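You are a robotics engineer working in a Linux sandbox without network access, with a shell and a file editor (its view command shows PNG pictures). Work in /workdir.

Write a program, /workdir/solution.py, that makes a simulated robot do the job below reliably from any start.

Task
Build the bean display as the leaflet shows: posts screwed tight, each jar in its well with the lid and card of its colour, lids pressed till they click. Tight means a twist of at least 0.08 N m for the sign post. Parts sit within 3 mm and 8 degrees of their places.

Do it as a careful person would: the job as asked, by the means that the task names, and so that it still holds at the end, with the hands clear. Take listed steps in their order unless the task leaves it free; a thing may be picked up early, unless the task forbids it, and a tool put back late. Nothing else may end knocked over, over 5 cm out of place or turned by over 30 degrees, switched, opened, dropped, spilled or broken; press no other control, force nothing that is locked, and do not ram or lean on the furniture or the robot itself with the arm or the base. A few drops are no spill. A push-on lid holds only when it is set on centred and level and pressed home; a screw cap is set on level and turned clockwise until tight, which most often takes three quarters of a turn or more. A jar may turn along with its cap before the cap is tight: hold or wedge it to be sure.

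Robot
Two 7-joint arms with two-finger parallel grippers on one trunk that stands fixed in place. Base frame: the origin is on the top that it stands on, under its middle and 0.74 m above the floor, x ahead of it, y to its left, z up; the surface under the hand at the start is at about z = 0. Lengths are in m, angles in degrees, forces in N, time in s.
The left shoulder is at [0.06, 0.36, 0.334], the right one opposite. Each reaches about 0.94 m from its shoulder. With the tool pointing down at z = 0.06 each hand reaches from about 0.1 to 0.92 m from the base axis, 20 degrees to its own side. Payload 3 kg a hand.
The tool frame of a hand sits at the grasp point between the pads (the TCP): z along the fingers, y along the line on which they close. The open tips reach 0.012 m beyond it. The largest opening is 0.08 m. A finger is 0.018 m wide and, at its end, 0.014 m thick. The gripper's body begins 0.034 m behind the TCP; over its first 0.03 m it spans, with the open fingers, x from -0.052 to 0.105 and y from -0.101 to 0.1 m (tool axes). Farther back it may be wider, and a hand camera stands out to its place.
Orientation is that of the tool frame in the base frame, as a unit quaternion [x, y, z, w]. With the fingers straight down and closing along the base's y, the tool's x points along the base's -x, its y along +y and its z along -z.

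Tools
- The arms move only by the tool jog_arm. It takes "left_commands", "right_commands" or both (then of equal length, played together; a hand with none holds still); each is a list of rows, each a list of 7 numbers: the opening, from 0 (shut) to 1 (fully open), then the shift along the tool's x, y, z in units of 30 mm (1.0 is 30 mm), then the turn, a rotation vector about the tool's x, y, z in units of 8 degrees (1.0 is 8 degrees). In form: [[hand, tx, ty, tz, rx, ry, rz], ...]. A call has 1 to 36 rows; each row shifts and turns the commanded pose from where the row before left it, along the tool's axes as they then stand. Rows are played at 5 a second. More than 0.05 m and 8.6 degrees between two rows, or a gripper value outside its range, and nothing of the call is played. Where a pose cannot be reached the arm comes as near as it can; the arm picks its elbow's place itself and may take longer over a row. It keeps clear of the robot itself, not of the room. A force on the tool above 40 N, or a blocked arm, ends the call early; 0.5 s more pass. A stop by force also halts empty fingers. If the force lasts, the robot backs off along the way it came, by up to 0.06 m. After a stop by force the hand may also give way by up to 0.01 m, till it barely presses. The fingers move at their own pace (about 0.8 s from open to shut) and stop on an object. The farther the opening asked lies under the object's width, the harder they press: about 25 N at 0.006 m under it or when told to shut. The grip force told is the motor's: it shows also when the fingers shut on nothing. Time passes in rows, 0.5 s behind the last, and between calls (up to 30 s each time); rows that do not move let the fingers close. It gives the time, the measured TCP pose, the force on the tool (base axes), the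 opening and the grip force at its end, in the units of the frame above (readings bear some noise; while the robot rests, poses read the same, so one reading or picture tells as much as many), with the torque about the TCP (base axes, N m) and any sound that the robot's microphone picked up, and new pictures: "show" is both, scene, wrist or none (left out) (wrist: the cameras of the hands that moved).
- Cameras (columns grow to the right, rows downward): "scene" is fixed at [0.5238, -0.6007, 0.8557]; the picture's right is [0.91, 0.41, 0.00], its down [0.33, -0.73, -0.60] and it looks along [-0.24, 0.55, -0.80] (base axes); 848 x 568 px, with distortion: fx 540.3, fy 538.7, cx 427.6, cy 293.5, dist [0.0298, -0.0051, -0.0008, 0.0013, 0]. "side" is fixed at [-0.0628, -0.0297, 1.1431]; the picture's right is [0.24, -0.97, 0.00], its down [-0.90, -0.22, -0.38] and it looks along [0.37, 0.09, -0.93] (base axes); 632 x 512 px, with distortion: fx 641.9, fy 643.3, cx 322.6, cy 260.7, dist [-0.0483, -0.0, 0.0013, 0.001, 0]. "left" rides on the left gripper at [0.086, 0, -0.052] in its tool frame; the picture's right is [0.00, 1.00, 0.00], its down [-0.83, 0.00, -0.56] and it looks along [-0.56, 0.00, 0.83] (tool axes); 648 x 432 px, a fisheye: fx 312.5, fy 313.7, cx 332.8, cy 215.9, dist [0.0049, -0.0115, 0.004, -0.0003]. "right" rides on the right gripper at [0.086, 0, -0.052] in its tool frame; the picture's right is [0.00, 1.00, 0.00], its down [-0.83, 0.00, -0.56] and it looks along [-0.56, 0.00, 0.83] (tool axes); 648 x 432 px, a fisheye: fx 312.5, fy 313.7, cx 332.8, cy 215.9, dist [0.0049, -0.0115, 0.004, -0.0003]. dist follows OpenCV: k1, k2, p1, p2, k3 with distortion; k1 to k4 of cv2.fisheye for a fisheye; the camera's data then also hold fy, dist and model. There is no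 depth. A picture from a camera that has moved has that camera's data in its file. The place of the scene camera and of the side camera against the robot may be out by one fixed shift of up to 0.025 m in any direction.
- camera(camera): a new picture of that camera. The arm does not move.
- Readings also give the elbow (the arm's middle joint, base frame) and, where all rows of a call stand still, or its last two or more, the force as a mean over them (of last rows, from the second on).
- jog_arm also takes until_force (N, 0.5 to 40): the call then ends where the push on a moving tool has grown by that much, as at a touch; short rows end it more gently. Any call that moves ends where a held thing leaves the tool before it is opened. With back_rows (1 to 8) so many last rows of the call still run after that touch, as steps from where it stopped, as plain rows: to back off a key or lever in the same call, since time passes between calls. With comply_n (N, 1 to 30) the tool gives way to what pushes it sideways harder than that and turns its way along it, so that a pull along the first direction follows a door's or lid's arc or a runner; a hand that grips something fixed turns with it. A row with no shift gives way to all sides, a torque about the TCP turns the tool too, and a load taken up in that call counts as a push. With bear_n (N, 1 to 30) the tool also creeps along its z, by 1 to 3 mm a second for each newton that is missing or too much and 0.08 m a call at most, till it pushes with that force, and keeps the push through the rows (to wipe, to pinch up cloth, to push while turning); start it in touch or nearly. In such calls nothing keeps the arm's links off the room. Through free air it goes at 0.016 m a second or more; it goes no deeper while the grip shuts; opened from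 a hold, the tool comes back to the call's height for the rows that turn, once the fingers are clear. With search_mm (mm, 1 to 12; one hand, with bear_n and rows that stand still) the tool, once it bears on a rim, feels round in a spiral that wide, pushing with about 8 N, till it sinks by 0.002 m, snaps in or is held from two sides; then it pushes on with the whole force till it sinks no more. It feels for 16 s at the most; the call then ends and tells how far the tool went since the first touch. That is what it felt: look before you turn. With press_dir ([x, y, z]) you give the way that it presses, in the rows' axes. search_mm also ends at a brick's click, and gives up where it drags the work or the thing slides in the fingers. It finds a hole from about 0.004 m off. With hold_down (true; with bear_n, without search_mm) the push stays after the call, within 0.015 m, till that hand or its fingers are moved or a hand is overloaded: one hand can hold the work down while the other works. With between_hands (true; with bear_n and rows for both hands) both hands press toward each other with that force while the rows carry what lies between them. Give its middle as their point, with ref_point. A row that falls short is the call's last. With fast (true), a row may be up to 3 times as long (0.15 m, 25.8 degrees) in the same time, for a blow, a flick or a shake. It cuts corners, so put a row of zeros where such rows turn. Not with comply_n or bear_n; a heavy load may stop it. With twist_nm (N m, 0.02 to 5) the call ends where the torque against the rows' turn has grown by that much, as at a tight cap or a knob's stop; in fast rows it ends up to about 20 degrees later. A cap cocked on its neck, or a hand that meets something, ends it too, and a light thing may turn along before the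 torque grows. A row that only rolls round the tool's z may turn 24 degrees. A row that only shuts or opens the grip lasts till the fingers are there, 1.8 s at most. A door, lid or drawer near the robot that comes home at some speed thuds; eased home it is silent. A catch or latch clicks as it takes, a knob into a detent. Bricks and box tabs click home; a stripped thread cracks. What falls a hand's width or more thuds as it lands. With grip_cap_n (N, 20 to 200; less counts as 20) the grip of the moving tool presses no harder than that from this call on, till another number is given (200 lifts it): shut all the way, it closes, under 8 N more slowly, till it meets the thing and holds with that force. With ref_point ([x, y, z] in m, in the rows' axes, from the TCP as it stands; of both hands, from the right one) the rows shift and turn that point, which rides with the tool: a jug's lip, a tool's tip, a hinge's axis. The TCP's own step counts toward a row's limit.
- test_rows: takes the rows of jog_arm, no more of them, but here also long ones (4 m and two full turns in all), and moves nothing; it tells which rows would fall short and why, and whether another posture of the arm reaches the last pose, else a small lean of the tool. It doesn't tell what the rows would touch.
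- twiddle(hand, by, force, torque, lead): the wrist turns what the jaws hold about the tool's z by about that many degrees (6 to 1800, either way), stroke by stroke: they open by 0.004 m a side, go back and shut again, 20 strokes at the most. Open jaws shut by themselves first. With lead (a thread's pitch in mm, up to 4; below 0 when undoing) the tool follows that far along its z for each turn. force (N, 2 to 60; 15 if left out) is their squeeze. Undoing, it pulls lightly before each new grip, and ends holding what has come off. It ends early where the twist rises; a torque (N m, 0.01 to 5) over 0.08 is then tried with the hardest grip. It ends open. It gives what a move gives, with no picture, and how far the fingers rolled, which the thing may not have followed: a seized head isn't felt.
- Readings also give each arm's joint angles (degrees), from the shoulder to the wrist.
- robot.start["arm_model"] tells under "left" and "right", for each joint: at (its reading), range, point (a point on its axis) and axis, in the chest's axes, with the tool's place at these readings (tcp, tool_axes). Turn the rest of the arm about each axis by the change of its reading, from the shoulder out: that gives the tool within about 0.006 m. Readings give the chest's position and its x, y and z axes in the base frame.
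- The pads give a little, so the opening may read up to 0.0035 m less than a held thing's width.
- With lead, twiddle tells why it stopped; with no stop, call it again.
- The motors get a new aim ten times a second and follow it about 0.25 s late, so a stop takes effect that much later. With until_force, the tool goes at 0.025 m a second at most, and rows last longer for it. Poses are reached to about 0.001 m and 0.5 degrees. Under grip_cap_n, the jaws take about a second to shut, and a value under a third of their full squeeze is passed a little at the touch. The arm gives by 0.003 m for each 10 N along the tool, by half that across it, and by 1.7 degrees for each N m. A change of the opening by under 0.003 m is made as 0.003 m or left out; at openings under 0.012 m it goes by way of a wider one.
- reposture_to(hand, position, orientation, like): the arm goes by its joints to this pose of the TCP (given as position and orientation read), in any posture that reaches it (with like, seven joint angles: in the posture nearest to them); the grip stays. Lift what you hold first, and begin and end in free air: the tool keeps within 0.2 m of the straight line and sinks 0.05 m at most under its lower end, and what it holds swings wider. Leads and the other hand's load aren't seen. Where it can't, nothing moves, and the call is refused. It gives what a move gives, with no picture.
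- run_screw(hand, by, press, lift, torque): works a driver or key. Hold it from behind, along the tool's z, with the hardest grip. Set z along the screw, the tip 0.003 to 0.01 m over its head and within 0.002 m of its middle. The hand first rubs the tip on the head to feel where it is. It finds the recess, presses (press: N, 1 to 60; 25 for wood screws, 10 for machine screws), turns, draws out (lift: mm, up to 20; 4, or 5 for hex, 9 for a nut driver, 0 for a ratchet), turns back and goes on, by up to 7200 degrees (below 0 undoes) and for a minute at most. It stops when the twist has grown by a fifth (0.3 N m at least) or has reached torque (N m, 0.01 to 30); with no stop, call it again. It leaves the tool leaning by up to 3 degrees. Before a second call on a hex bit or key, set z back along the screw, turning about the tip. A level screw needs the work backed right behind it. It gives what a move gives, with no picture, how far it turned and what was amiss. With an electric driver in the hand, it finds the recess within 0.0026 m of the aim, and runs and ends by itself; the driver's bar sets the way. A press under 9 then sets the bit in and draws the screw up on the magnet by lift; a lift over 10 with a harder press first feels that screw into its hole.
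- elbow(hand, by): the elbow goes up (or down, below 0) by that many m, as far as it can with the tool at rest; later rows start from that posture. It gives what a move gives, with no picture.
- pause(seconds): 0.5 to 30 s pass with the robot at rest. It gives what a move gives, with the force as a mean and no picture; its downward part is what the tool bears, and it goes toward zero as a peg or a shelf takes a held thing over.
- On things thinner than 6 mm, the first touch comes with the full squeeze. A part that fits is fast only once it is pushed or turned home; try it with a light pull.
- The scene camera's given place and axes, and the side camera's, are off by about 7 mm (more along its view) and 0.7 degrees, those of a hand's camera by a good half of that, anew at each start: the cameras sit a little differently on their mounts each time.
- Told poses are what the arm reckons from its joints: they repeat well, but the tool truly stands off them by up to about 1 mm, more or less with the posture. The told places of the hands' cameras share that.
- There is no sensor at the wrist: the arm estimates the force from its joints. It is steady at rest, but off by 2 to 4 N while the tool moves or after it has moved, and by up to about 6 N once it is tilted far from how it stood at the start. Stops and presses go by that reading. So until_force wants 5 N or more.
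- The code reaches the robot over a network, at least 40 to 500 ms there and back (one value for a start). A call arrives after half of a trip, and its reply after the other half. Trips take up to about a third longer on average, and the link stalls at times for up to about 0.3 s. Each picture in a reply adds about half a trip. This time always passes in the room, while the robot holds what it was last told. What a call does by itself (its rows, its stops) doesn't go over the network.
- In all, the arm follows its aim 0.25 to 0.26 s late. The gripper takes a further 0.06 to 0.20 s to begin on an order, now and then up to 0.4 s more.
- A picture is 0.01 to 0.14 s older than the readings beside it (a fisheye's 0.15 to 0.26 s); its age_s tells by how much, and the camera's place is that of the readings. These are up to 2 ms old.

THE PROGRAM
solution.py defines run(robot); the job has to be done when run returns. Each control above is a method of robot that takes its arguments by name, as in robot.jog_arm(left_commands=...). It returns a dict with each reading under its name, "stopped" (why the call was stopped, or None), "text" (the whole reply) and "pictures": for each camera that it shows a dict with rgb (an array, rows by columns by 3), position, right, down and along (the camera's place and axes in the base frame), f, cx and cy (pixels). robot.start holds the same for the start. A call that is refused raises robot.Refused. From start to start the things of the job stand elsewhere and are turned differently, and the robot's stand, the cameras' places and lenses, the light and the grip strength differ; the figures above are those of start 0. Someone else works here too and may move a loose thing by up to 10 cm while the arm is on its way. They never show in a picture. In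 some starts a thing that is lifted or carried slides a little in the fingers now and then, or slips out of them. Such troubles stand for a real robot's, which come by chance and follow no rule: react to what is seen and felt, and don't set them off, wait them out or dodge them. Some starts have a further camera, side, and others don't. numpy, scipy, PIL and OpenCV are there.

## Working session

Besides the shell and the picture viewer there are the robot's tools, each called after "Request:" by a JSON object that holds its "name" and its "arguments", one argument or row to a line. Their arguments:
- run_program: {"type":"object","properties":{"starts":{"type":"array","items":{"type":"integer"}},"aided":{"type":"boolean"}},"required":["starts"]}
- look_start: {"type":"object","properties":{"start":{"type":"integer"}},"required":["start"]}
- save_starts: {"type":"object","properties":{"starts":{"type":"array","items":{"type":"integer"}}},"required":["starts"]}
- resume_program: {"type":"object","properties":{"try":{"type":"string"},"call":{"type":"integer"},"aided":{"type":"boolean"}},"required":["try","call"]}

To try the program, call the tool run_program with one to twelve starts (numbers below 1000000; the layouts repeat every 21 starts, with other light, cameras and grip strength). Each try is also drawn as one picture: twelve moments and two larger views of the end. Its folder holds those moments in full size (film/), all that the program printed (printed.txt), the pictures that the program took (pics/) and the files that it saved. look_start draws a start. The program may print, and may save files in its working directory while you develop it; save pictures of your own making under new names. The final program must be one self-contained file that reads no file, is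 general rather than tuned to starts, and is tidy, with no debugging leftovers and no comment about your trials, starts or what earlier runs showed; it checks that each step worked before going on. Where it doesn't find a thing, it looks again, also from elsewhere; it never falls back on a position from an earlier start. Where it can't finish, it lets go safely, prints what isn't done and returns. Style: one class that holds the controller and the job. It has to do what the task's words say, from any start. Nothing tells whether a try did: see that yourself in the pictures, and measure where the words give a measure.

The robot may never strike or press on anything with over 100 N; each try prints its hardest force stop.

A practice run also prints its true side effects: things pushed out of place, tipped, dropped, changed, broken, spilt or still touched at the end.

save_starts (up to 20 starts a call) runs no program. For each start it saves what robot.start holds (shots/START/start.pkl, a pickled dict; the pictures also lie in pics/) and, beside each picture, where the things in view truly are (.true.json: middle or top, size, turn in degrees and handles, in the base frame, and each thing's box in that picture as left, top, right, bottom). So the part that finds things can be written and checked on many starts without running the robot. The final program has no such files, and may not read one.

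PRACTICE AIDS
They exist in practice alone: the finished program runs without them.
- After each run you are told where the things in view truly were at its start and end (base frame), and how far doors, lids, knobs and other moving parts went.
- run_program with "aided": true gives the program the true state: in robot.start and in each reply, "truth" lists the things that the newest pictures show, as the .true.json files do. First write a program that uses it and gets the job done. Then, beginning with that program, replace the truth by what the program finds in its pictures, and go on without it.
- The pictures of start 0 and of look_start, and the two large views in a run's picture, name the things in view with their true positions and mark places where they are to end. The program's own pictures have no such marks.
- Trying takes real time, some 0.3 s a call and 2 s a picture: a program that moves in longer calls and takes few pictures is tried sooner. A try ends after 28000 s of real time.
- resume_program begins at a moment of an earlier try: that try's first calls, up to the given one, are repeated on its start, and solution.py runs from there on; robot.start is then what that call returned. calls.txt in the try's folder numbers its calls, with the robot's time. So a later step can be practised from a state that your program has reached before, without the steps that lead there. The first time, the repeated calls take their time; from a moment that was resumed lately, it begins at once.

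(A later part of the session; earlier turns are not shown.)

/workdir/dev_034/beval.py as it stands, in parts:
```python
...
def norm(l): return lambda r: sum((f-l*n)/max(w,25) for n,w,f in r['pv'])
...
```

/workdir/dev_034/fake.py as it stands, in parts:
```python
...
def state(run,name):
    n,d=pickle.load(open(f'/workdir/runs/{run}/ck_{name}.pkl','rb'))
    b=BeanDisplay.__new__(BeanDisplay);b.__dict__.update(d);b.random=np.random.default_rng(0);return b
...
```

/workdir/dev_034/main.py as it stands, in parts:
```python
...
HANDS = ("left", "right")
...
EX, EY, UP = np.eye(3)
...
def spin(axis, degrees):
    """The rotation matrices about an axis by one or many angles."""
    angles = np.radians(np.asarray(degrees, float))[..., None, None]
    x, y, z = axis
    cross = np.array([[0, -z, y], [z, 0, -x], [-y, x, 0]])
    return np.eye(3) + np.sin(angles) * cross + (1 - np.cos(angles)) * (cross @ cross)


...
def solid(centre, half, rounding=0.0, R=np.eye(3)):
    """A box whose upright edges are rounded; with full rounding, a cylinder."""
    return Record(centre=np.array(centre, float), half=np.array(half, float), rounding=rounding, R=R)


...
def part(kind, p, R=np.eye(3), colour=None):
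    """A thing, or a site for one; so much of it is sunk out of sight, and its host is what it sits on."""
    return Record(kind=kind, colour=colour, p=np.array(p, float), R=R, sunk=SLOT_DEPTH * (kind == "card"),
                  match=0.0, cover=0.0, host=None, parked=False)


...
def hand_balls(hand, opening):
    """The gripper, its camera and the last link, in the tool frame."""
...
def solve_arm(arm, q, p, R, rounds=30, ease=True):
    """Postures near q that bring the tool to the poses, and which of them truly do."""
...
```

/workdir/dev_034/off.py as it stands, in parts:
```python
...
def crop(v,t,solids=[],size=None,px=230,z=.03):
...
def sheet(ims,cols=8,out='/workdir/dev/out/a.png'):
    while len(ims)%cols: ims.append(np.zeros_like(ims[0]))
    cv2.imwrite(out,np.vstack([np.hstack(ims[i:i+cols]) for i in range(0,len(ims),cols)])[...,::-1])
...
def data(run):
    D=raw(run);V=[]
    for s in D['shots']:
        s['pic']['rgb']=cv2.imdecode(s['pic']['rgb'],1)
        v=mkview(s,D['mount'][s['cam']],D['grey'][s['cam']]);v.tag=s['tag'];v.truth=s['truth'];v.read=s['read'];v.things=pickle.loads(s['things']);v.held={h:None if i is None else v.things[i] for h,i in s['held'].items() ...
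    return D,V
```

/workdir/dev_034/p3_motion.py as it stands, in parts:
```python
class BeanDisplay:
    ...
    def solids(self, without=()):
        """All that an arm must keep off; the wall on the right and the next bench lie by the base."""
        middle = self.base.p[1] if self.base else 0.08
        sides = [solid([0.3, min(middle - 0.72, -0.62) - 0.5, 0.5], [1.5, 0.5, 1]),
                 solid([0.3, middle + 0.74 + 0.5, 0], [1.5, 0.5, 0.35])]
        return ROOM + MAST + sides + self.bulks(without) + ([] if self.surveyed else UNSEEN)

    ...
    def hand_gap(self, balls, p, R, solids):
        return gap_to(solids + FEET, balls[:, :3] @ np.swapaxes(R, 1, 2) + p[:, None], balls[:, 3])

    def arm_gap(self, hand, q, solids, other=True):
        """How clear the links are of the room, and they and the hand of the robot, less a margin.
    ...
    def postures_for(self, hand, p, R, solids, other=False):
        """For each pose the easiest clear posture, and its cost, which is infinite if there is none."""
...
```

```bash
cd /workdir/dev && cat > t.py <<'E'
from fake import *
b=state('034_start79','end');print(b.base.p)
S=[solid([.42,0,-.5],[.5,1.5,.5])]+b.solids()[1:]
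for beta in (15,30,45):
  print('beta',beta)
  for y in(-.7,-.62,-.55,-.2,-.16,-.12):
    out=[]
    for h in HANDS:
        for flip in(0,180):
            row=''
            for a in range(-30,31,15):
                R=spin(EY,beta)@spin(UP,a)@np.array([[0,1,0],[0,0,1],[1,0,0]]).T@spin(UP,flip)
                p=np.array([-.08+.03,y,.002])-.046*spin(EY,beta)@EX
                q,c=b.postures_for(h,(p-.04*R[:,2])[None],R[None],S)
                q2,ok=solve_arm(b.arms[h],q,p[None],R[None],12,ease=False)
                g=b.hand_gap(hand_balls(h,.02),p[None],R[None],S[1:])[0];ag=b.arm_gap(h,q2,S,False)[0]
                row+=f' {c[0]:4.1f}'+('' if ok[0] else 'k')+('' if g>0 else 'g')+('' if ag>0 else 'a') if np.isfinite(c[0]) else '    -'
            out.append(f'{h[0]}{flip:3d}{row}')
    print(y,' | '.join(out))
import collections
print(collections.Counter(tuple((state(r.split('/')[-1],'survey').base.p[:2]*1000/5).round()*5) for r in glob.glob('/workdir/runs/03[234]*')))
E
python3 t.py; python3 -c "
import cv2,numpy as np
a=cv2.imread('/workdir/start0/pics/000_scene.png');b=cv2.imread('/workdir/start0/pics/000_side.png');print(a.shape,b.shape)"
```

```text
[ 0.26 -0.15  0.  ]
beta 15
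-0.7 l  0    -    -    -    -    - | l180    -    -    -    -    - | r  0  2.0  1.8  2.1    -    - | r180  2.0  1.8  2.1    -    -
-0.62 l  0    -    -    -    -    - | l180    -    -    -    -    - | r  0  2.2  1.9  2.2  1.2  2.9 | r180  2.2  1.9  2.2  1.2  3.3
-0.55 l  0    -    -    -    -    - | l180    -    -    -    -    - | r  0  2.6g  2.1  2.3  1.3  0.9 | r180  2.6  2.1  2.3  1.3  0.9
-0.2 l  0  4.1a    -  3.5    -    - | l180  4.2a    -  3.5    -    - | r  0  2.9    -  2.6  2.2  2.7g | r180  2.9    -  2.7  2.7    -
-0.16 l  0  3.5    -    -  3.7    - | l180  3.6    -    -  3.7    - | r  0  2.7    -  2.6  2.1  2.5 | r180  2.7    -  3.2  2.2    -
-0.12 l  0  2.8    -    -  3.1    - | l180  2.9  3.7a    -  3.1    - | r  0  2.6    -  2.6  2.4  2.3 | r180  2.6    -    -  2.4  2.6
beta 30
-0.7 l  0    -    -    -    -    - | l180    -    -    -    -    - | r  0  1.7  1.3  1.1  3.6    - | r180  1.7  1.3  1.1  4.3    -
-0.62 l  0    -    -    -    -    - | l180    -    -    -    -    - | r  0  1.8  1.4  1.1  0.9  2.2 | r180  1.8  1.4  1.1  0.9  2.2
-0.55 l  0    -    -    -    -    - | l180    -    -    -    -    - | r  0  2.0g  1.6g  1.2  0.9  0.7 | r180  2.0  1.6  1.2  0.9  0.7
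-0.2 l  0    -    -  3.3    -    - | l180    -    -  3.3    -    - | r  0  2.6  2.2  1.3  1.7  2.2g | r180  2.6  2.3  1.3  2.2g    -
-0.16 l  0  3.7a    -  2.7    -  3.3 | l180  3.9a    -  2.7    -    - | r  0  2.5  3.0a  1.2  1.5  2.0 | r180  2.5    -  1.2  1.8g    -
-0.12 l  0  2.8    -  2.9  3.4    - | l180  2.9a    -  2.9  3.4    - | r  0  2.3    -  1.5  1.5  1.8 | r180  2.3    -  2.1a  1.5  2.6
beta 45
-0.7 l  0    -    -    -    -    - | l180    -    -    -    -    - | r  0  1.4  1.0  0.8  2.4    - | r180  1.4  1.0  0.8  3.3    -
-0.62 l  0    -    -    -    -    - | l180    -    -    -    -    - | r  0  1.4  1.1  0.8  0.7  1.1 | r180  1.4  1.1  0.8  0.7  1.4
-0.55 l  0    -    -    -    -    - | l180    -    -    -    -    - | r  0  1.5g  1.2g  0.9  0.7  0.5 | r180  1.5  1.2  0.9  0.7  0.6
-0.2 l  0    -  3.6    -    -  4.5g | l180    -  3.6    -    -  4.5g | r  0  2.3  0.7  0.9  1.2  1.6g | r180  2.3  0.7  0.9  1.6g    -
-0.16 l  0    -    -  3.9a    -    - | l180    -    -  3.9a    -    - | r  0  2.1  1.1  0.9  1.1  1.5 | r180  2.1  1.5  0.9  1.3g    -
-0.12 l  0    -    -  3.6g    -    - | l180    -    -  3.6    -    - | r  0  2.0  2.4a  0.8g  1.1  1.4 | r180  2.0  2.8  0.8  1.1  2.9
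Counter({(np.float64(255.0), np.float64(-170.0)): 10, (np.float64(255.0), np.float64(30.0)): 6, (np.float64(255.0), np.float64(-20.0)): 5, (np.float64(255.0), np.float64(130.0)): 3, (np.float64(255.0), np.float64(-70.0)): 3, (np.float64(205.0), np.float64(-70.0)): 1})
(568, 848, 3) (512, 632, 3)
```

```bash
cd /workdir/dev && cat > t.py <<'E'
from off import *
ims=[]
for run in('029_start18','029_start20'):
    D,V=data(run);C=[]
    for v in V:
        for u in v.truth or []:
            if u['name'].endswith('card') and u['tilt']==90: C.append((u['name'],np.linalg.norm(v.p-u['centre']),v,u))
    for n in set(c[0] for c in C):
        for _,d,v,u in sorted([c for c in C if c[0]==n],key=lambda c:c[1])[:3]:
            ims.append(crop(v,part('card',u['centre'],colour='red'),[solid([0,0,0],[9,9,9])],size=.045,px=260,z=0));cv2.putText(ims[-1],f'{d:.2f}',(5,20),0,.6,(0,0,0),1)
sheet(ims,6)
E
python3 t.py
```

```text
(no output)
```

View /workdir/dev/out/a.png

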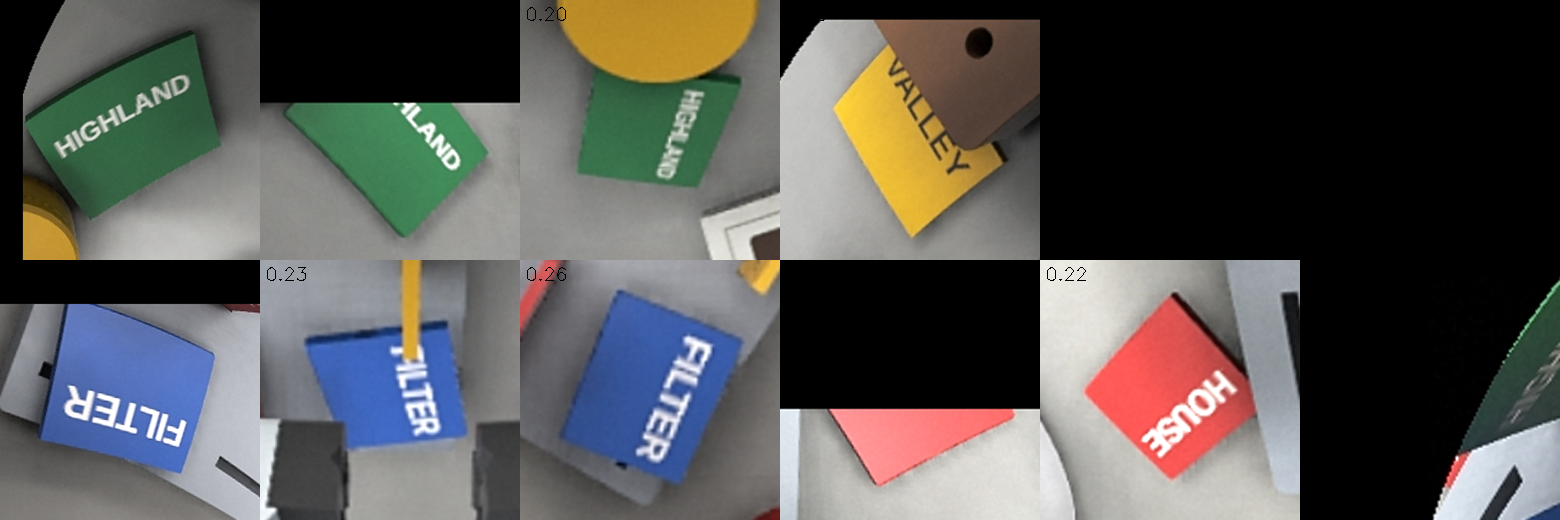

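```bash
cd /workdir && ls && wc -l dev/p*.py && diff -rq dev dev_034 | head; cat dev/build.sh
```

```text
__pycache__
dev
dev_027
dev_032
dev_034
pics
runs
shots
solution.py
start0
   446 dev/p1_geom.py
   447 dev/p2_vision.py
   279 dev/p3_motion.py
   180 dev/p4_look.py
    90 dev/p5_plan.py
   337 dev/p6_handle.py
   232 dev/p7_job.py
     4 dev/p9_run.py
    21 dev/plantest.py
  2036 total
Only in dev: out
Files dev/t.py and dev_034/t.py differ
#!/bin/bash
# build.sh [experiment.py]  (experiment gets dev/e_head.py in front)
cd /workdir; cat dev/p[0-8]_*.py > dev/main.py
if [ -n "$1" ]; then cat dev/main.py dev/e_head.py dev/e_lib.py $1 > solution.py; else cat dev/main.py dev/p9_*.py > solution.py 2>/dev/null; fi
python3 -m py_compile solution.py
```

```bash
cd /workdir && cat dev/p1_geom.py
```

```text
"""Builds the bean display: posts, jars, lids, cards, header sign and finials, in the leaflet's order.

Things are found with the hand cameras, which are calibrated on the display's base. Every grasp and
every way is planned against a model of the arms and of all that stands on the table. Lengths are in
metres and angles in degrees. A thing's frame has its origin in the middle of its underside, z up.
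"""
import functools
import heapq
import itertools
from types import SimpleNamespace as Record

import cv2
import numpy as np
from scipy.ndimage import gaussian_filter1d
from scipy.optimize import least_squares
from scipy.spatial.transform import Rotation

HANDS = ("left", "right")
SIDE = {"left": 1, "right": -1}
COLOURS = ("red", "green", "blue", "yellow")
STEPS = ("post", "jar", "lid", "card", "sign", "finial")
EX, EY, UP = np.eye(3)
FULL_OPENING = 0.08
CAMERA_AT = np.array([0.086, 0.0, -0.052])
CAMERA_ALONG = np.array([-0.562, 0.0, 0.827])
FOLDED = np.array([0.0, -25, 0, 130, 0, 75, 0])
# From a wrist that is rolled farther over than this, a load cannot be brought away upright.
WRIST_ROLL = 120
MOST_STRAIN = 3.0
# A way is checked each time that the hand, out to its radius, has moved by this step.
HAND_RADIUS, CHECK_STEP = 0.12, 0.012

# The base, in its own frame: x toward its back, y to the left.
BASE_TOP = 0.028
BASE_HALF = (0.064, 0.185)
HOLE_X, HOLE_Y, HOLE_RADIUS = 0.044, 0.165, 0.0033
WELL_X, WELL_RADIUS, WELL_DEPTH = 0.004, 0.0265, 0.014
SLOT_X, SLOT_HALF, SLOT_DEPTH = -0.047, (0.0025, 0.029), 0.014
STATIONS = (0.126, 0.042, -0.042, -0.126)

# The loose parts.
STUD, WOOD, PIN = 0.010, 0.095, 0.058
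WOOD_RADIUS, PIN_RADIUS, CHAMFER = 0.009, 0.004, 0.0018
JAR_RADIUS, JAR_HEIGHT, LABEL = 0.0254, 0.062, (0.014, 0.047)
LID_RADIUS, LID_HEIGHT, LID_DEPTH = 0.026, 0.015, 0.010
FINIAL_RADIUS, FINIAL_HEIGHT, FINIAL_DEPTH = 0.010, 0.026, 0.013
CARD_HALF, SIGN_HALF = (0.002, 0.028, 0.023), (0.009, 0.18, 0.0225)
SIGN_HOLE_RADIUS = 0.005
HOLDER_TOP, RACK_FLOOR = 0.018, 0.005

# The coloured discs of the leaflet's view from above.
DISC_RADIUS, DISC_HEIGHT, DISC_PITCH, LEAFLET_LEAN = 0.0118, 0.0467, 0.0417, 33
DISCS_AT = np.array([0.026, -0.102, 0.0])

# How each kind is handled: its width between the pads; how deep it goes into its seat, and how far short
# of that it may stop; the turns that leave it the same; the heights and shifts at which it may be gripped.
ROUND, FLAT = np.arange(0, 360, 15), np.array([0, 180])
HANDLING = {kind: Record(**dict(zip(("width", "depth", "short", "turns", "heights", "shifts"), row)))
            for kind, row in {
    "post": (2 * PIN_RADIUS, STUD, 0.005, ROUND, (0.136,), (0, 0.008, -0.008)),
    "jar": (2 * JAR_RADIUS, WELL_DEPTH, 0.003, ROUND, (0.043, 0.049), (0,)),
    "lid": (2 * LID_RADIUS, LID_DEPTH, 0.005, ROUND, (0.0145,), (0, 0.007, -0.007)),
    "card": (2 * CARD_HALF[0], SLOT_DEPTH, 0.002, FLAT, (0.044, 0.049), (0, 0.012, -0.012, 0.022, -0.022)),
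    "sign": (2 * SIGN_HALF[0], PIN, 0.003, FLAT, (0.038, 0.044, 0.0495), (0, 0.01, -0.01, 0.02, -0.02)),
    "finial": (2 * FINIAL_RADIUS, FINIAL_DEPTH, 0.004, ROUND, (0.0155, 0.022), (0, 0.004, -0.004, 0.0075, -0.0075)),
    "well": (0.016, WELL_DEPTH, 0.002, ROUND, (0.018,), (0,)),
}.items()}
PITCHES = (0, 15, -15, 30, -30, 42, -42, 52)
# What has fallen over may be gripped at further pitches, at these heights and widths, or from end to
# end: by its length, with the tool so far off its axis.
SIDEWAYS = (66, 78, 90, -58, -74, 147, -128)
ACROSS = {"post": ((0.115, 2 * PIN_RADIUS), (0.075, 2 * WOOD_RADIUS), (0.045, 2 * WOOD_RADIUS), (0.02, 2 * WOOD_RADIUS)),
          "jar": ((0.028, 2 * JAR_RADIUS),), "lid": ((-0.002, 2 * LID_RADIUS),)}
ENDWISE = {"jar": (JAR_HEIGHT, (0, 0.014)), "finial": (FINIAL_HEIGHT, (0.006,)), "sign": (2 * SIGN_HALF[2], (0.0085,))}
# How much more an odd grip costs for these kinds; the costs from which a slot, or a plan, is worth avoiding.
FUSSY = {"post": 4, "finial": 3}
AWKWARD_SLOT, AWKWARD_PLAN = 7, 12
# The lids leave the fingers no room to open lower down, so a card slides the last of its way by itself.
CARD_SLIDE = 0.007
# Room that the fingers leave, and how high over a seat's mouth the hand travels and takes its aim.
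APPROACH_PLAY, RELEASE_PLAY, NARROWEST, RISE, HOVER = 0.016, 0.006, 0.012, 0.055, 0.028
# A load that has moved farther than this in the fingers has slid; it is looked for at these depths.
SLID, SLIDES = 0.005, (-0.01, 0, 0.011, 0.022)
TIGHT, THREAD_PITCH, THREAD_TURN, CLICK_FORCES = 0.08, 1.0, 1000, (16, 23, 30)
# Where a post's stud feels for its hole, along and across the pads.
PECKS = [0.0006 * np.sqrt(k) * np.array([1.4 * np.cos(2.4 * k), 0.7 * np.sin(2.4 * k), 0]) for k in range(18)]
# How far the arm gives for each newton, and how far the rack or the base may be slid out of the robot's way.
GIVE, SHIFT, MOST_SHIFT = 0.0003, 0.032, 0.042
PEDESTALS = np.array([[0.06, 0.36, 0], [0.06, -0.36, 0]])

WANTED = [("post", None, 2), ("finial", None, 2), ("sign", None, 1),
          *((kind, colour, 1) for kind in ("jar", "lid", "card", "disc") for colour in COLOURS)]


# ---------------------------------------------------------------------------------------- geometry

def unit(v):
    return v / (np.linalg.norm(v, axis=-1, keepdims=True) + 1e-12)


def spin(axis, degrees):
    """The rotation matrices about an axis by one or many angles."""
    angles = np.radians(np.asarray(degrees, float))[..., None, None]
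    x, y, z = axis
    cross = np.array([[0, -z, y], [z, 0, -x], [-y, x, 0]])
    return np.eye(3) + np.sin(angles) * cross + (1 - np.cos(angles)) * (cross @ cross)


def turn_vector(matrices):
    return Rotation.from_matrix(matrices).as_rotvec(degrees=True)


def turn_matrix(vectors):
    return Rotation.from_rotvec(vectors, degrees=True).as_matrix()


def levelled(R, axis=UP):
    """R after the least turn that brings its given axis upright."""
    now = R @ axis
    cross = np.cross(now, UP)
    angle = np.degrees(np.arctan2(np.linalg.norm(cross, axis=-1), now[..., 2]))
    return turn_matrix(unit(cross) * angle[..., None]) @ R


def lean(R):
    return np.degrees(np.arccos(np.clip(R[..., 2, 2], -1, 1)))


def heading(R):
    return np.degrees(np.arctan2(R[..., 1, 0], R[..., 0, 0]))


def pointing_down(yaw=0.0, pitch=0.0):
    """The tool's axes; a positive pitch lifts the hand camera's side."""
    return spin(UP, yaw) @ np.diag([-1.0, 1.0, -1.0]) @ spin(EY, pitch)


def solid(centre, half, rounding=0.0, R=np.eye(3)):
    """A box whose upright edges are rounded; with full rounding, a cylinder."""
    return Record(centre=np.array(centre, float), half=np.array(half, float), rounding=rounding, R=R)


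def cylinder(radius, low, high, x=0.0, y=0.0):
    return solid([x, y, (low + high) / 2], [radius, radius, (high - low) / 2], radius)


def placed(solids, p, R):
    return [solid(p + R @ s.centre, s.half, s.rounding, R @ s.R) for s in solids]


def stacked(solids):
    """Many solids as one, with an axis for them in front."""
    return Record(centre=np.array([[s.centre] for s in solids]), half=np.array([[s.half] for s in solids]),
                  rounding=np.array([[s.rounding] for s in solids]), R=np.array([s.R for s in solids]))


def part(kind, p, R=np.eye(3), colour=None):
    """A thing, or a site for one; so much of it is sunk out of sight, and its host is what it sits on."""
    return Record(kind=kind, colour=colour, p=np.array(p, float), R=R, sunk=SLOT_DEPTH * (kind == "card"),
                  match=0.0, cover=0.0, host=None, parked=False)


def distance_to(body, points):
    """The signed distance of points from a solid."""
    q = np.abs((points - body.centre) @ body.R) - body.half
    x, y, z = q[..., 0] + body.rounding, q[..., 1] + body.rounding, q[..., 2]
    flat = np.hypot(np.maximum(x, 0), np.maximum(y, 0)) + np.minimum(np.maximum(x, y), 0) - body.rounding
    return np.hypot(np.maximum(flat, 0), np.maximum(z, 0)) + np.minimum(np.maximum(flat, z), 0)


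def gap_to(solids, centres, radii, enough=0.06):
    """For each of many sets of balls, its least distance from the solids, up to what is enough."""
    middle = centres.mean(1)
    extent = (np.linalg.norm(centres - middle[:, None], axis=-1) + radii).max(1)
    least = np.full(len(centres), enough)
    for body, bound in zip(solids, solids and distance_to(stacked(solids), middle) - extent):
        near = bound < least
        if near.any():
            least[near] = np.minimum(least[near], (distance_to(body, centres[near]) - radii).min(1))
    return least


def gap_between(centres, radii, others, other_radii):
    """For each of many sets of balls, its least distance from other balls."""
    square = ((centres ** 2).sum(-1)[..., None] + (others ** 2).sum(-1)[..., None, :]
              - 2 * centres @ np.swapaxes(others, -1, -2))
    return (np.sqrt(np.maximum(square, 0)) - radii[:, None] - other_radii).min((1, 2))


def balls_in(low, high, radius):
    """Balls (x, y, z, radius) that fill a box."""
    spans = [np.linspace(a + radius, b - radius, int(np.ceil((b - a) / radius / 2 - 0.1)))
             if b - a > 2.2 * radius else [(a + b) / 2] for a, b in zip(low, high)]
    return np.array(np.meshgrid(*spans, [radius])).reshape(4, -1).T


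def balls_along(start, end, radius, count):
    return np.c_[np.linspace(start, end, count), np.full(count, radius)]


@functools.lru_cache(64)
def hand_balls(hand, opening):
    """The gripper, its camera and the last link, in the tool frame."""
    pad = opening / 2
    finger = np.vstack([balls_in([-0.009, pad, -0.006], [0.009, pad + 0.0145, 0.012], 0.0025),
                        balls_in([-0.010, pad + 0.004, -0.015], [0.010, pad + 0.020, -0.007], 0.004),
                        balls_in([-0.010, pad + 0.002, -0.034], [0.010, pad + 0.026, -0.017], 0.004)])
    ring = spin(UP, np.arange(0, 360, 30)) @ [0.036, 0.0, -0.114]
    camera = np.array(list(itertools.product((-0.0085, 0.0085), repeat=3))) @ spin(EY, 34) + [0.093, 0, -0.062]
    return np.vstack([finger, finger * [1, -1, 1, 1], np.c_[ring, np.full(len(ring), 0.009)],
                      np.c_[camera, np.full(len(camera), 0.0065)],
                      balls_in([-0.021, -0.103, -0.046], [0.021, 0.103, -0.034], 0.006),
                      balls_along([0, -0.082, -0.058], [0, 0.082, -0.058], 0.023, 9),
                      balls_along([0, -0.078, -0.094], [0, 0.078, -0.094], 0.026, 8),
                      balls_in([-0.055, -0.018, -0.080], [-0.031, 0.018, -0.042], 0.006),
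                      balls_along([0.035, 0, -0.090], [0.07, 0, -0.073], 0.009, 3),
                      [[0.093, 0, -0.062, 0.015], [0, 0, -0.088, 0.034], [0, 0, -0.150, 0.045],
                       [0, SIDE[hand] * 0.062, -0.130, 0.032]]])


# What each kind of thing takes up, in its own frame.
BULK = {
    "base": [solid([0, 0, BASE_TOP / 2], [*BASE_HALF, BASE_TOP / 2], 0.004)],
    "post": [cylinder(WOOD_RADIUS, -STUD, WOOD), cylinder(PIN_RADIUS, WOOD, WOOD + PIN)],
    "jar": [cylinder(JAR_RADIUS, 0, JAR_HEIGHT)],
    "lid": [cylinder(LID_RADIUS, 0, LID_HEIGHT)],
    "card": [solid([0, 0, CARD_HALF[2]], CARD_HALF)],
    "sign": [solid([0, 0, SIGN_HALF[2]], SIGN_HALF)],
    "finial": [cylinder(FINIAL_RADIUS, 0, FINIAL_HEIGHT)],
    "well": [cylinder(WELL_RADIUS, 0, WELL_DEPTH)],
    "holder": [solid([0, 0, HOLDER_TOP / 2], [0.023, 0.052, HOLDER_TOP / 2])],
    "rack": [solid([0, 0, 0.008], [0.045, 0.082, 0.008])],
    "leaflet": [solid([0.086, 0, 0.127], [0.005, 0.215, 0.156], R=spin(EY, 33)),
                solid([0.13, 0, 0.03], [0.07, 0.215, 0.03])],
}
# The table and the walls ahead and behind; the robot's mast, and the berth that it gives its arms' feet.
ROOM = [solid([0.3, 0, -0.5], [1.5, 1.5, 0.5]), solid([1.215, 0, 0.5], [0.5, 1.5, 1]),
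        solid([-0.95, 0, 0.5], [0.5, 1.5, 1])]
MAST = [cylinder(0.052, 0, 0.07), cylinder(0.04, 0, 0.09), solid([-0.02, 0, 0.096], [0.094, 0.028, 0.013], 0.005),
        solid([-0.09, 0, 0.55], [0.021, 0.021, 0.47], 0.021, spin(EY, -11.3))]
FEET = [piece for x, y, _ in PEDESTALS for piece in (
    cylinder(0.101, 0, 0.158, x, y), cylinder(0.076, 0, 0.3, x, y), cylinder(0.092, 0.2, 0.42, x, y),
    solid([x - 0.078, y, 0.02], [0.085, 0.102, 0.02], 0.01))]
# Until the table has been surveyed, anything may stand here.
UNSEEN = [solid([0.35, 0, 0.09], [0.4, 0.9, 0.09]), solid([0.67, 0, 0.135], [0.1, 0.9, 0.135])]


def bulk_of(thing, margin=0.0):
    return [solid(s.centre, s.half + margin, s.rounding + margin, s.R)
            for s in placed(BULK[thing.kind], thing.p, thing.R)]


def balls_of(kind):
    """Balls that stand for a thing, in its own frame."""
    return np.vstack([balls_in(s.centre - s.half, s.centre + s.half, max(s.half.min(), 0.005)) for s in BULK[kind]])


def middle_of(thing):
    return thing.p + thing.R @ BULK[thing.kind][-1].centre


def centred_at(thing, middle, R):
    """A copy of a thing, loose, with its middle at a point."""
    return altered(thing, p=middle - R @ BULK[thing.kind][-1].centre, R=R, sunk=0.0, host=None)


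def laid(thing, middle, R):
    """A copy of a thing that rests on the table on one of its sides, with its middle over a point."""
    thing = centred_at(thing, middle, R)
    return altered(thing, p=thing.p - UP * min(s.centre[2] - np.abs(R[2]) @ s.half for s in bulk_of(thing)))


def is_fallen(thing):
    return lean(thing.R) > 25


def apart(a, b):
    """How far two poses are apart, with a turn counted at a lever of 5 cm."""
    return np.linalg.norm(a.p - b.p) + 0.05 * np.radians(np.linalg.norm(turn_vector(a.R @ b.R.T)))


def settle(thing, site):
    thing.p, thing.R, thing.sunk, thing.host = site.p, site.R, site.sunk, site.host


def is_in(thing, site):
    """Whether a thing is straight in a site's seat, if not yet quite home."""
    off = middle_of(thing) - middle_of(site)
    high = HANDLING[site.kind].short + 0.002 + CARD_SLIDE * (site.kind == "card")
    return np.linalg.norm(off[:2]) < 0.004 and off[2] < high and lean(site.R.T @ thing.R) < 6


def altered(original, **changes):
    return Record(**{**vars(original), **changes})


def root(thing):
    """What a thing sits on in the end, short of the table."""
    return thing if thing.host is None else root(thing.host)


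def off_robot(point):
    """The level direction away from the nearest of the robot's mast and pedestals."""
    return unit(min([point * [1, 1, 0], *((point - PEDESTALS) * [1, 1, 0])], key=np.linalg.norm))


def midway(things, lengthwise):
    """The pose on the table amid some things, with its y along the given direction."""
    return (np.mean([thing.p for thing in things], 0) * [1, 1, 0],
            spin(UP, np.degrees(np.arctan2(-lengthwise[0], lengthwise[1]))))


def grip_at(place, R, width, cost):
    """A grip, as the thing's pose in the tool frame, from the tool's pose in the thing's."""
    return Record(p=-R.T @ place, R=R.T, width=width, cost=cost)


def grips_for(kind, pitches=PITCHES):
    """The grips on a thing that stands, the plainest first."""
    how, grips = HANDLING[kind], []
    for height, shift, pitch in itertools.product(how.heights, how.shifts, pitches):
        R = pointing_down(90, pitch)
        lowest = 0.0025 + 0.012 * abs(R[2, 2]) + 0.009 * abs(R[2, 0])
        cost = abs(pitch) / 20 + abs(shift) / (max(how.shifts) or 1) * 0.8 + abs(height - how.heights[0]) / 0.007
        grips.append(grip_at([0, shift, max(height, lowest)], R, how.width, cost * FUSSY.get(kind, 1)))
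    return sorted(grips, key=lambda grip: grip.cost)


def rescue_grips(kind):
    """The further grips on a thing that has fallen over."""
    length, offsets = ENDWISE.get(kind, (0, ()))
    grips = [altered(grip, cost=3 + grip.cost / 8) for grip in grips_for(kind, SIDEWAYS)]
    for (height, width), shift, pitch in itertools.product(ACROSS.get(kind, ()), (0.008, -0.008), (-42, *SIDEWAYS)):
        grips.append(grip_at([0, shift, height], pointing_down(90, pitch), width, 6))
    for offset, pitch in itertools.product(offsets, PITCHES):
        grips.append(grip_at([offset, 0, length / 2], spin(EY, 90) @ pointing_down(90, pitch), length, 7))
    return grips


def batches(grips):
    """The grips in batches of like cost and width, the plainest first."""
    def likeness(grip):
        return grip.cost >= 1, grip.cost >= 2.5, grip.width

    return [list(batch) for _, batch in itertools.groupby(sorted(grips, key=likeness), likeness)]


def tool_at(thing, grip, turns):
    """The tool's poses for a grip on a thing, turned about the thing's axis."""
    R = thing.R @ spin(UP, turns) @ grip.R.T
    return thing.p - R @ grip.p, R


# -------------------------------------------------------------------------------------- kinematics

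def arm_from(start, hand):
    """An arm's joints and the balls that stand for its links, in the base frame."""
    model = start["arm_model"][hand]
    chest, origin = np.array(start["chest axes"]).T, np.array(start["chest position"])
    point, axis = np.array(model["point"]) @ chest.T + origin, unit(np.array(model["axis"]) @ chest.T)
    R = Rotation.from_matrix(chest @ np.array(model["tool_axes"]).T).as_matrix()
    tcp = chest @ model["tcp"] + origin
    shoulder, upper, elbow, wrist = point[1], point[2], point[3], point[5]
    forearm = axis[4] * np.sign(axis[4] @ (elbow - wrist))
    inner = -SIDE[hand] * axis[5]
    links = [(1, balls_along(shoulder - 0.07 * axis[1], shoulder + 0.07 * axis[1], 0.064, 3)),
             (1, balls_along(0.7 * shoulder + 0.3 * upper, 0.1 * shoulder + 0.9 * upper, 0.064, 4)),
             (3, balls_along(elbow - 0.055 * axis[3], elbow + 0.055 * axis[3], 0.060, 3)),
             (4, balls_along(wrist + 0.31 * forearm, wrist + 0.21 * forearm, 0.062, 3)),
             (4, balls_along(wrist + 0.16 * forearm + 0.06 * inner,
                             wrist + 0.06 * forearm + 0.08 * inner, 0.044, 3)),
             (4, balls_along(wrist + 0.075 * inner, wrist, 0.056, 3)),
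             (5, balls_along(tcp - 0.19 * R[:, 2], tcp - 0.25 * R[:, 2], 0.048, 2))]
    return Record(at=np.array(model["at"]), limits=np.array(model["range"]).T, point=point, axis=axis,
                  tcp=tcp, R=R, balls=np.vstack([balls for _, balls in links]),
                  link=np.concatenate([[link] * len(balls) for link, balls in links]))


def link_motions(arm, q):
    """How each link is turned and shifted in the postures q, from where the model has it."""
    R, t = np.tile(np.eye(3), (len(q), 1, 1)), np.zeros((len(q), 3))
    turns, shifts = [], []
    for j in range(7):
        pivot = R @ arm.point[j] + t
        R = R @ spin(arm.axis[j], q[:, j] - arm.at[j])
        t = pivot - R @ arm.point[j]
        turns.append(R)
        shifts.append(t)
    return np.stack(turns, 1), np.stack(shifts, 1)


def tool_pose(arm, q):
    turns, shifts = link_motions(arm, q)
    return turns[:, 6] @ arm.tcp + shifts[:, 6], turns[:, 6] @ arm.R


def link_balls(arm, q):
    turns, shifts = link_motions(arm, q)
    return np.einsum("nmij,mj->nmi", turns[:, arm.link], arm.balls[:, :3]) + shifts[:, arm.link]


def solve_arm(arm, q, p, R, rounds=30, ease=True):
    """Postures near q that bring the tool to the poses, and which of them truly do."""
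    q = np.array(q, float)
    low, high = arm.limits[0] + 3, arm.limits[1] - 3
    for count in range(rounds + 1):
        turns, shifts = link_motions(arm, q)
        tip = turns[:, 6] @ arm.tcp + shifts[:, 6]
        twist = np.radians(turn_vector(R @ np.swapaxes(turns[:, 6] @ arm.R, 1, 2)))
        error = np.c_[p - tip, 0.3 * twist]
        if count == rounds:
            return q, np.linalg.norm(error, axis=1) < 0.001
        axes = np.einsum("njab,jb->nja", turns, arm.axis)
        pivots = np.einsum("njab,jb->nja", turns, arm.point) + shifts
        jacobian = np.concatenate([np.cross(axes, tip[:, None] - pivots), 0.3 * axes], 2)
        room = np.minimum(q - low, high - q)
        willing = np.clip(room / 8, 0.03, 1)[..., None]
        drift = np.zeros_like(q)
        if ease and count < rounds - 4:
            drift = np.radians(np.clip(12 - room, 0, 12) * np.sign(low + high - 2 * q)) / 3
        normal = np.swapaxes(jacobian, 1, 2) @ (jacobian * willing) + 1e-4 * np.eye(6)
        rest = error - np.einsum("nj,njk->nk", drift, jacobian)
        step = np.degrees(drift + ((jacobian * willing) @ np.linalg.solve(normal, rest[..., None]))[..., 0])
        q = np.clip(q + step / np.maximum(1, np.abs(step).max(1, keepdims=True) / 20), low, high)


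def seed_postures(arm, hand, p, R):
    """For each pose, first guesses with the elbow upright and swung to either side."""
    offset = p - 0.2 * R[:, :, 2] - arm.point[0]
    bearing = -SIDE[hand] * np.degrees(np.arctan2(offset[:, 1], offset[:, 0]))
    roll = bearing + SIDE[hand] * heading(R @ np.diag([-1.0, 1.0, -1.0]))
    seeds = []
    for swing, wrist in ((0, 0), (45, 50), (-45, -50), (20, 110), (-20, -110)):
        q = np.tile([swing, 15, -swing, 140, wrist, 25 if abs(wrist) < 90 else 0, -wrist], (len(p), 1)) * 1.0
        q[:, 0] += bearing
        q[:, 6] = (q[:, 6] + roll + 225) % 360 - 225
        seeds.append(np.clip(q, arm.limits[0] + 10, arm.limits[1] - 10))
    return np.stack(seeds, 1)


def strain(arm, q):
    """How awkward postures are: near a joint's end, or with the elbow or the wrist swung out."""
    room = np.minimum(q - arm.limits[0], arm.limits[1] - q)
    room[..., 3] = np.minimum(room[..., 3] * 2, q[..., 3] - 30)
    return ((np.clip(1 - room / 22, 0, None) ** 2).sum(-1) * 3
            + (q[..., 0] / 110) ** 4 + (q[..., 2] / 110) ** 2 + (q[..., 4] / 110) ** 2)
```

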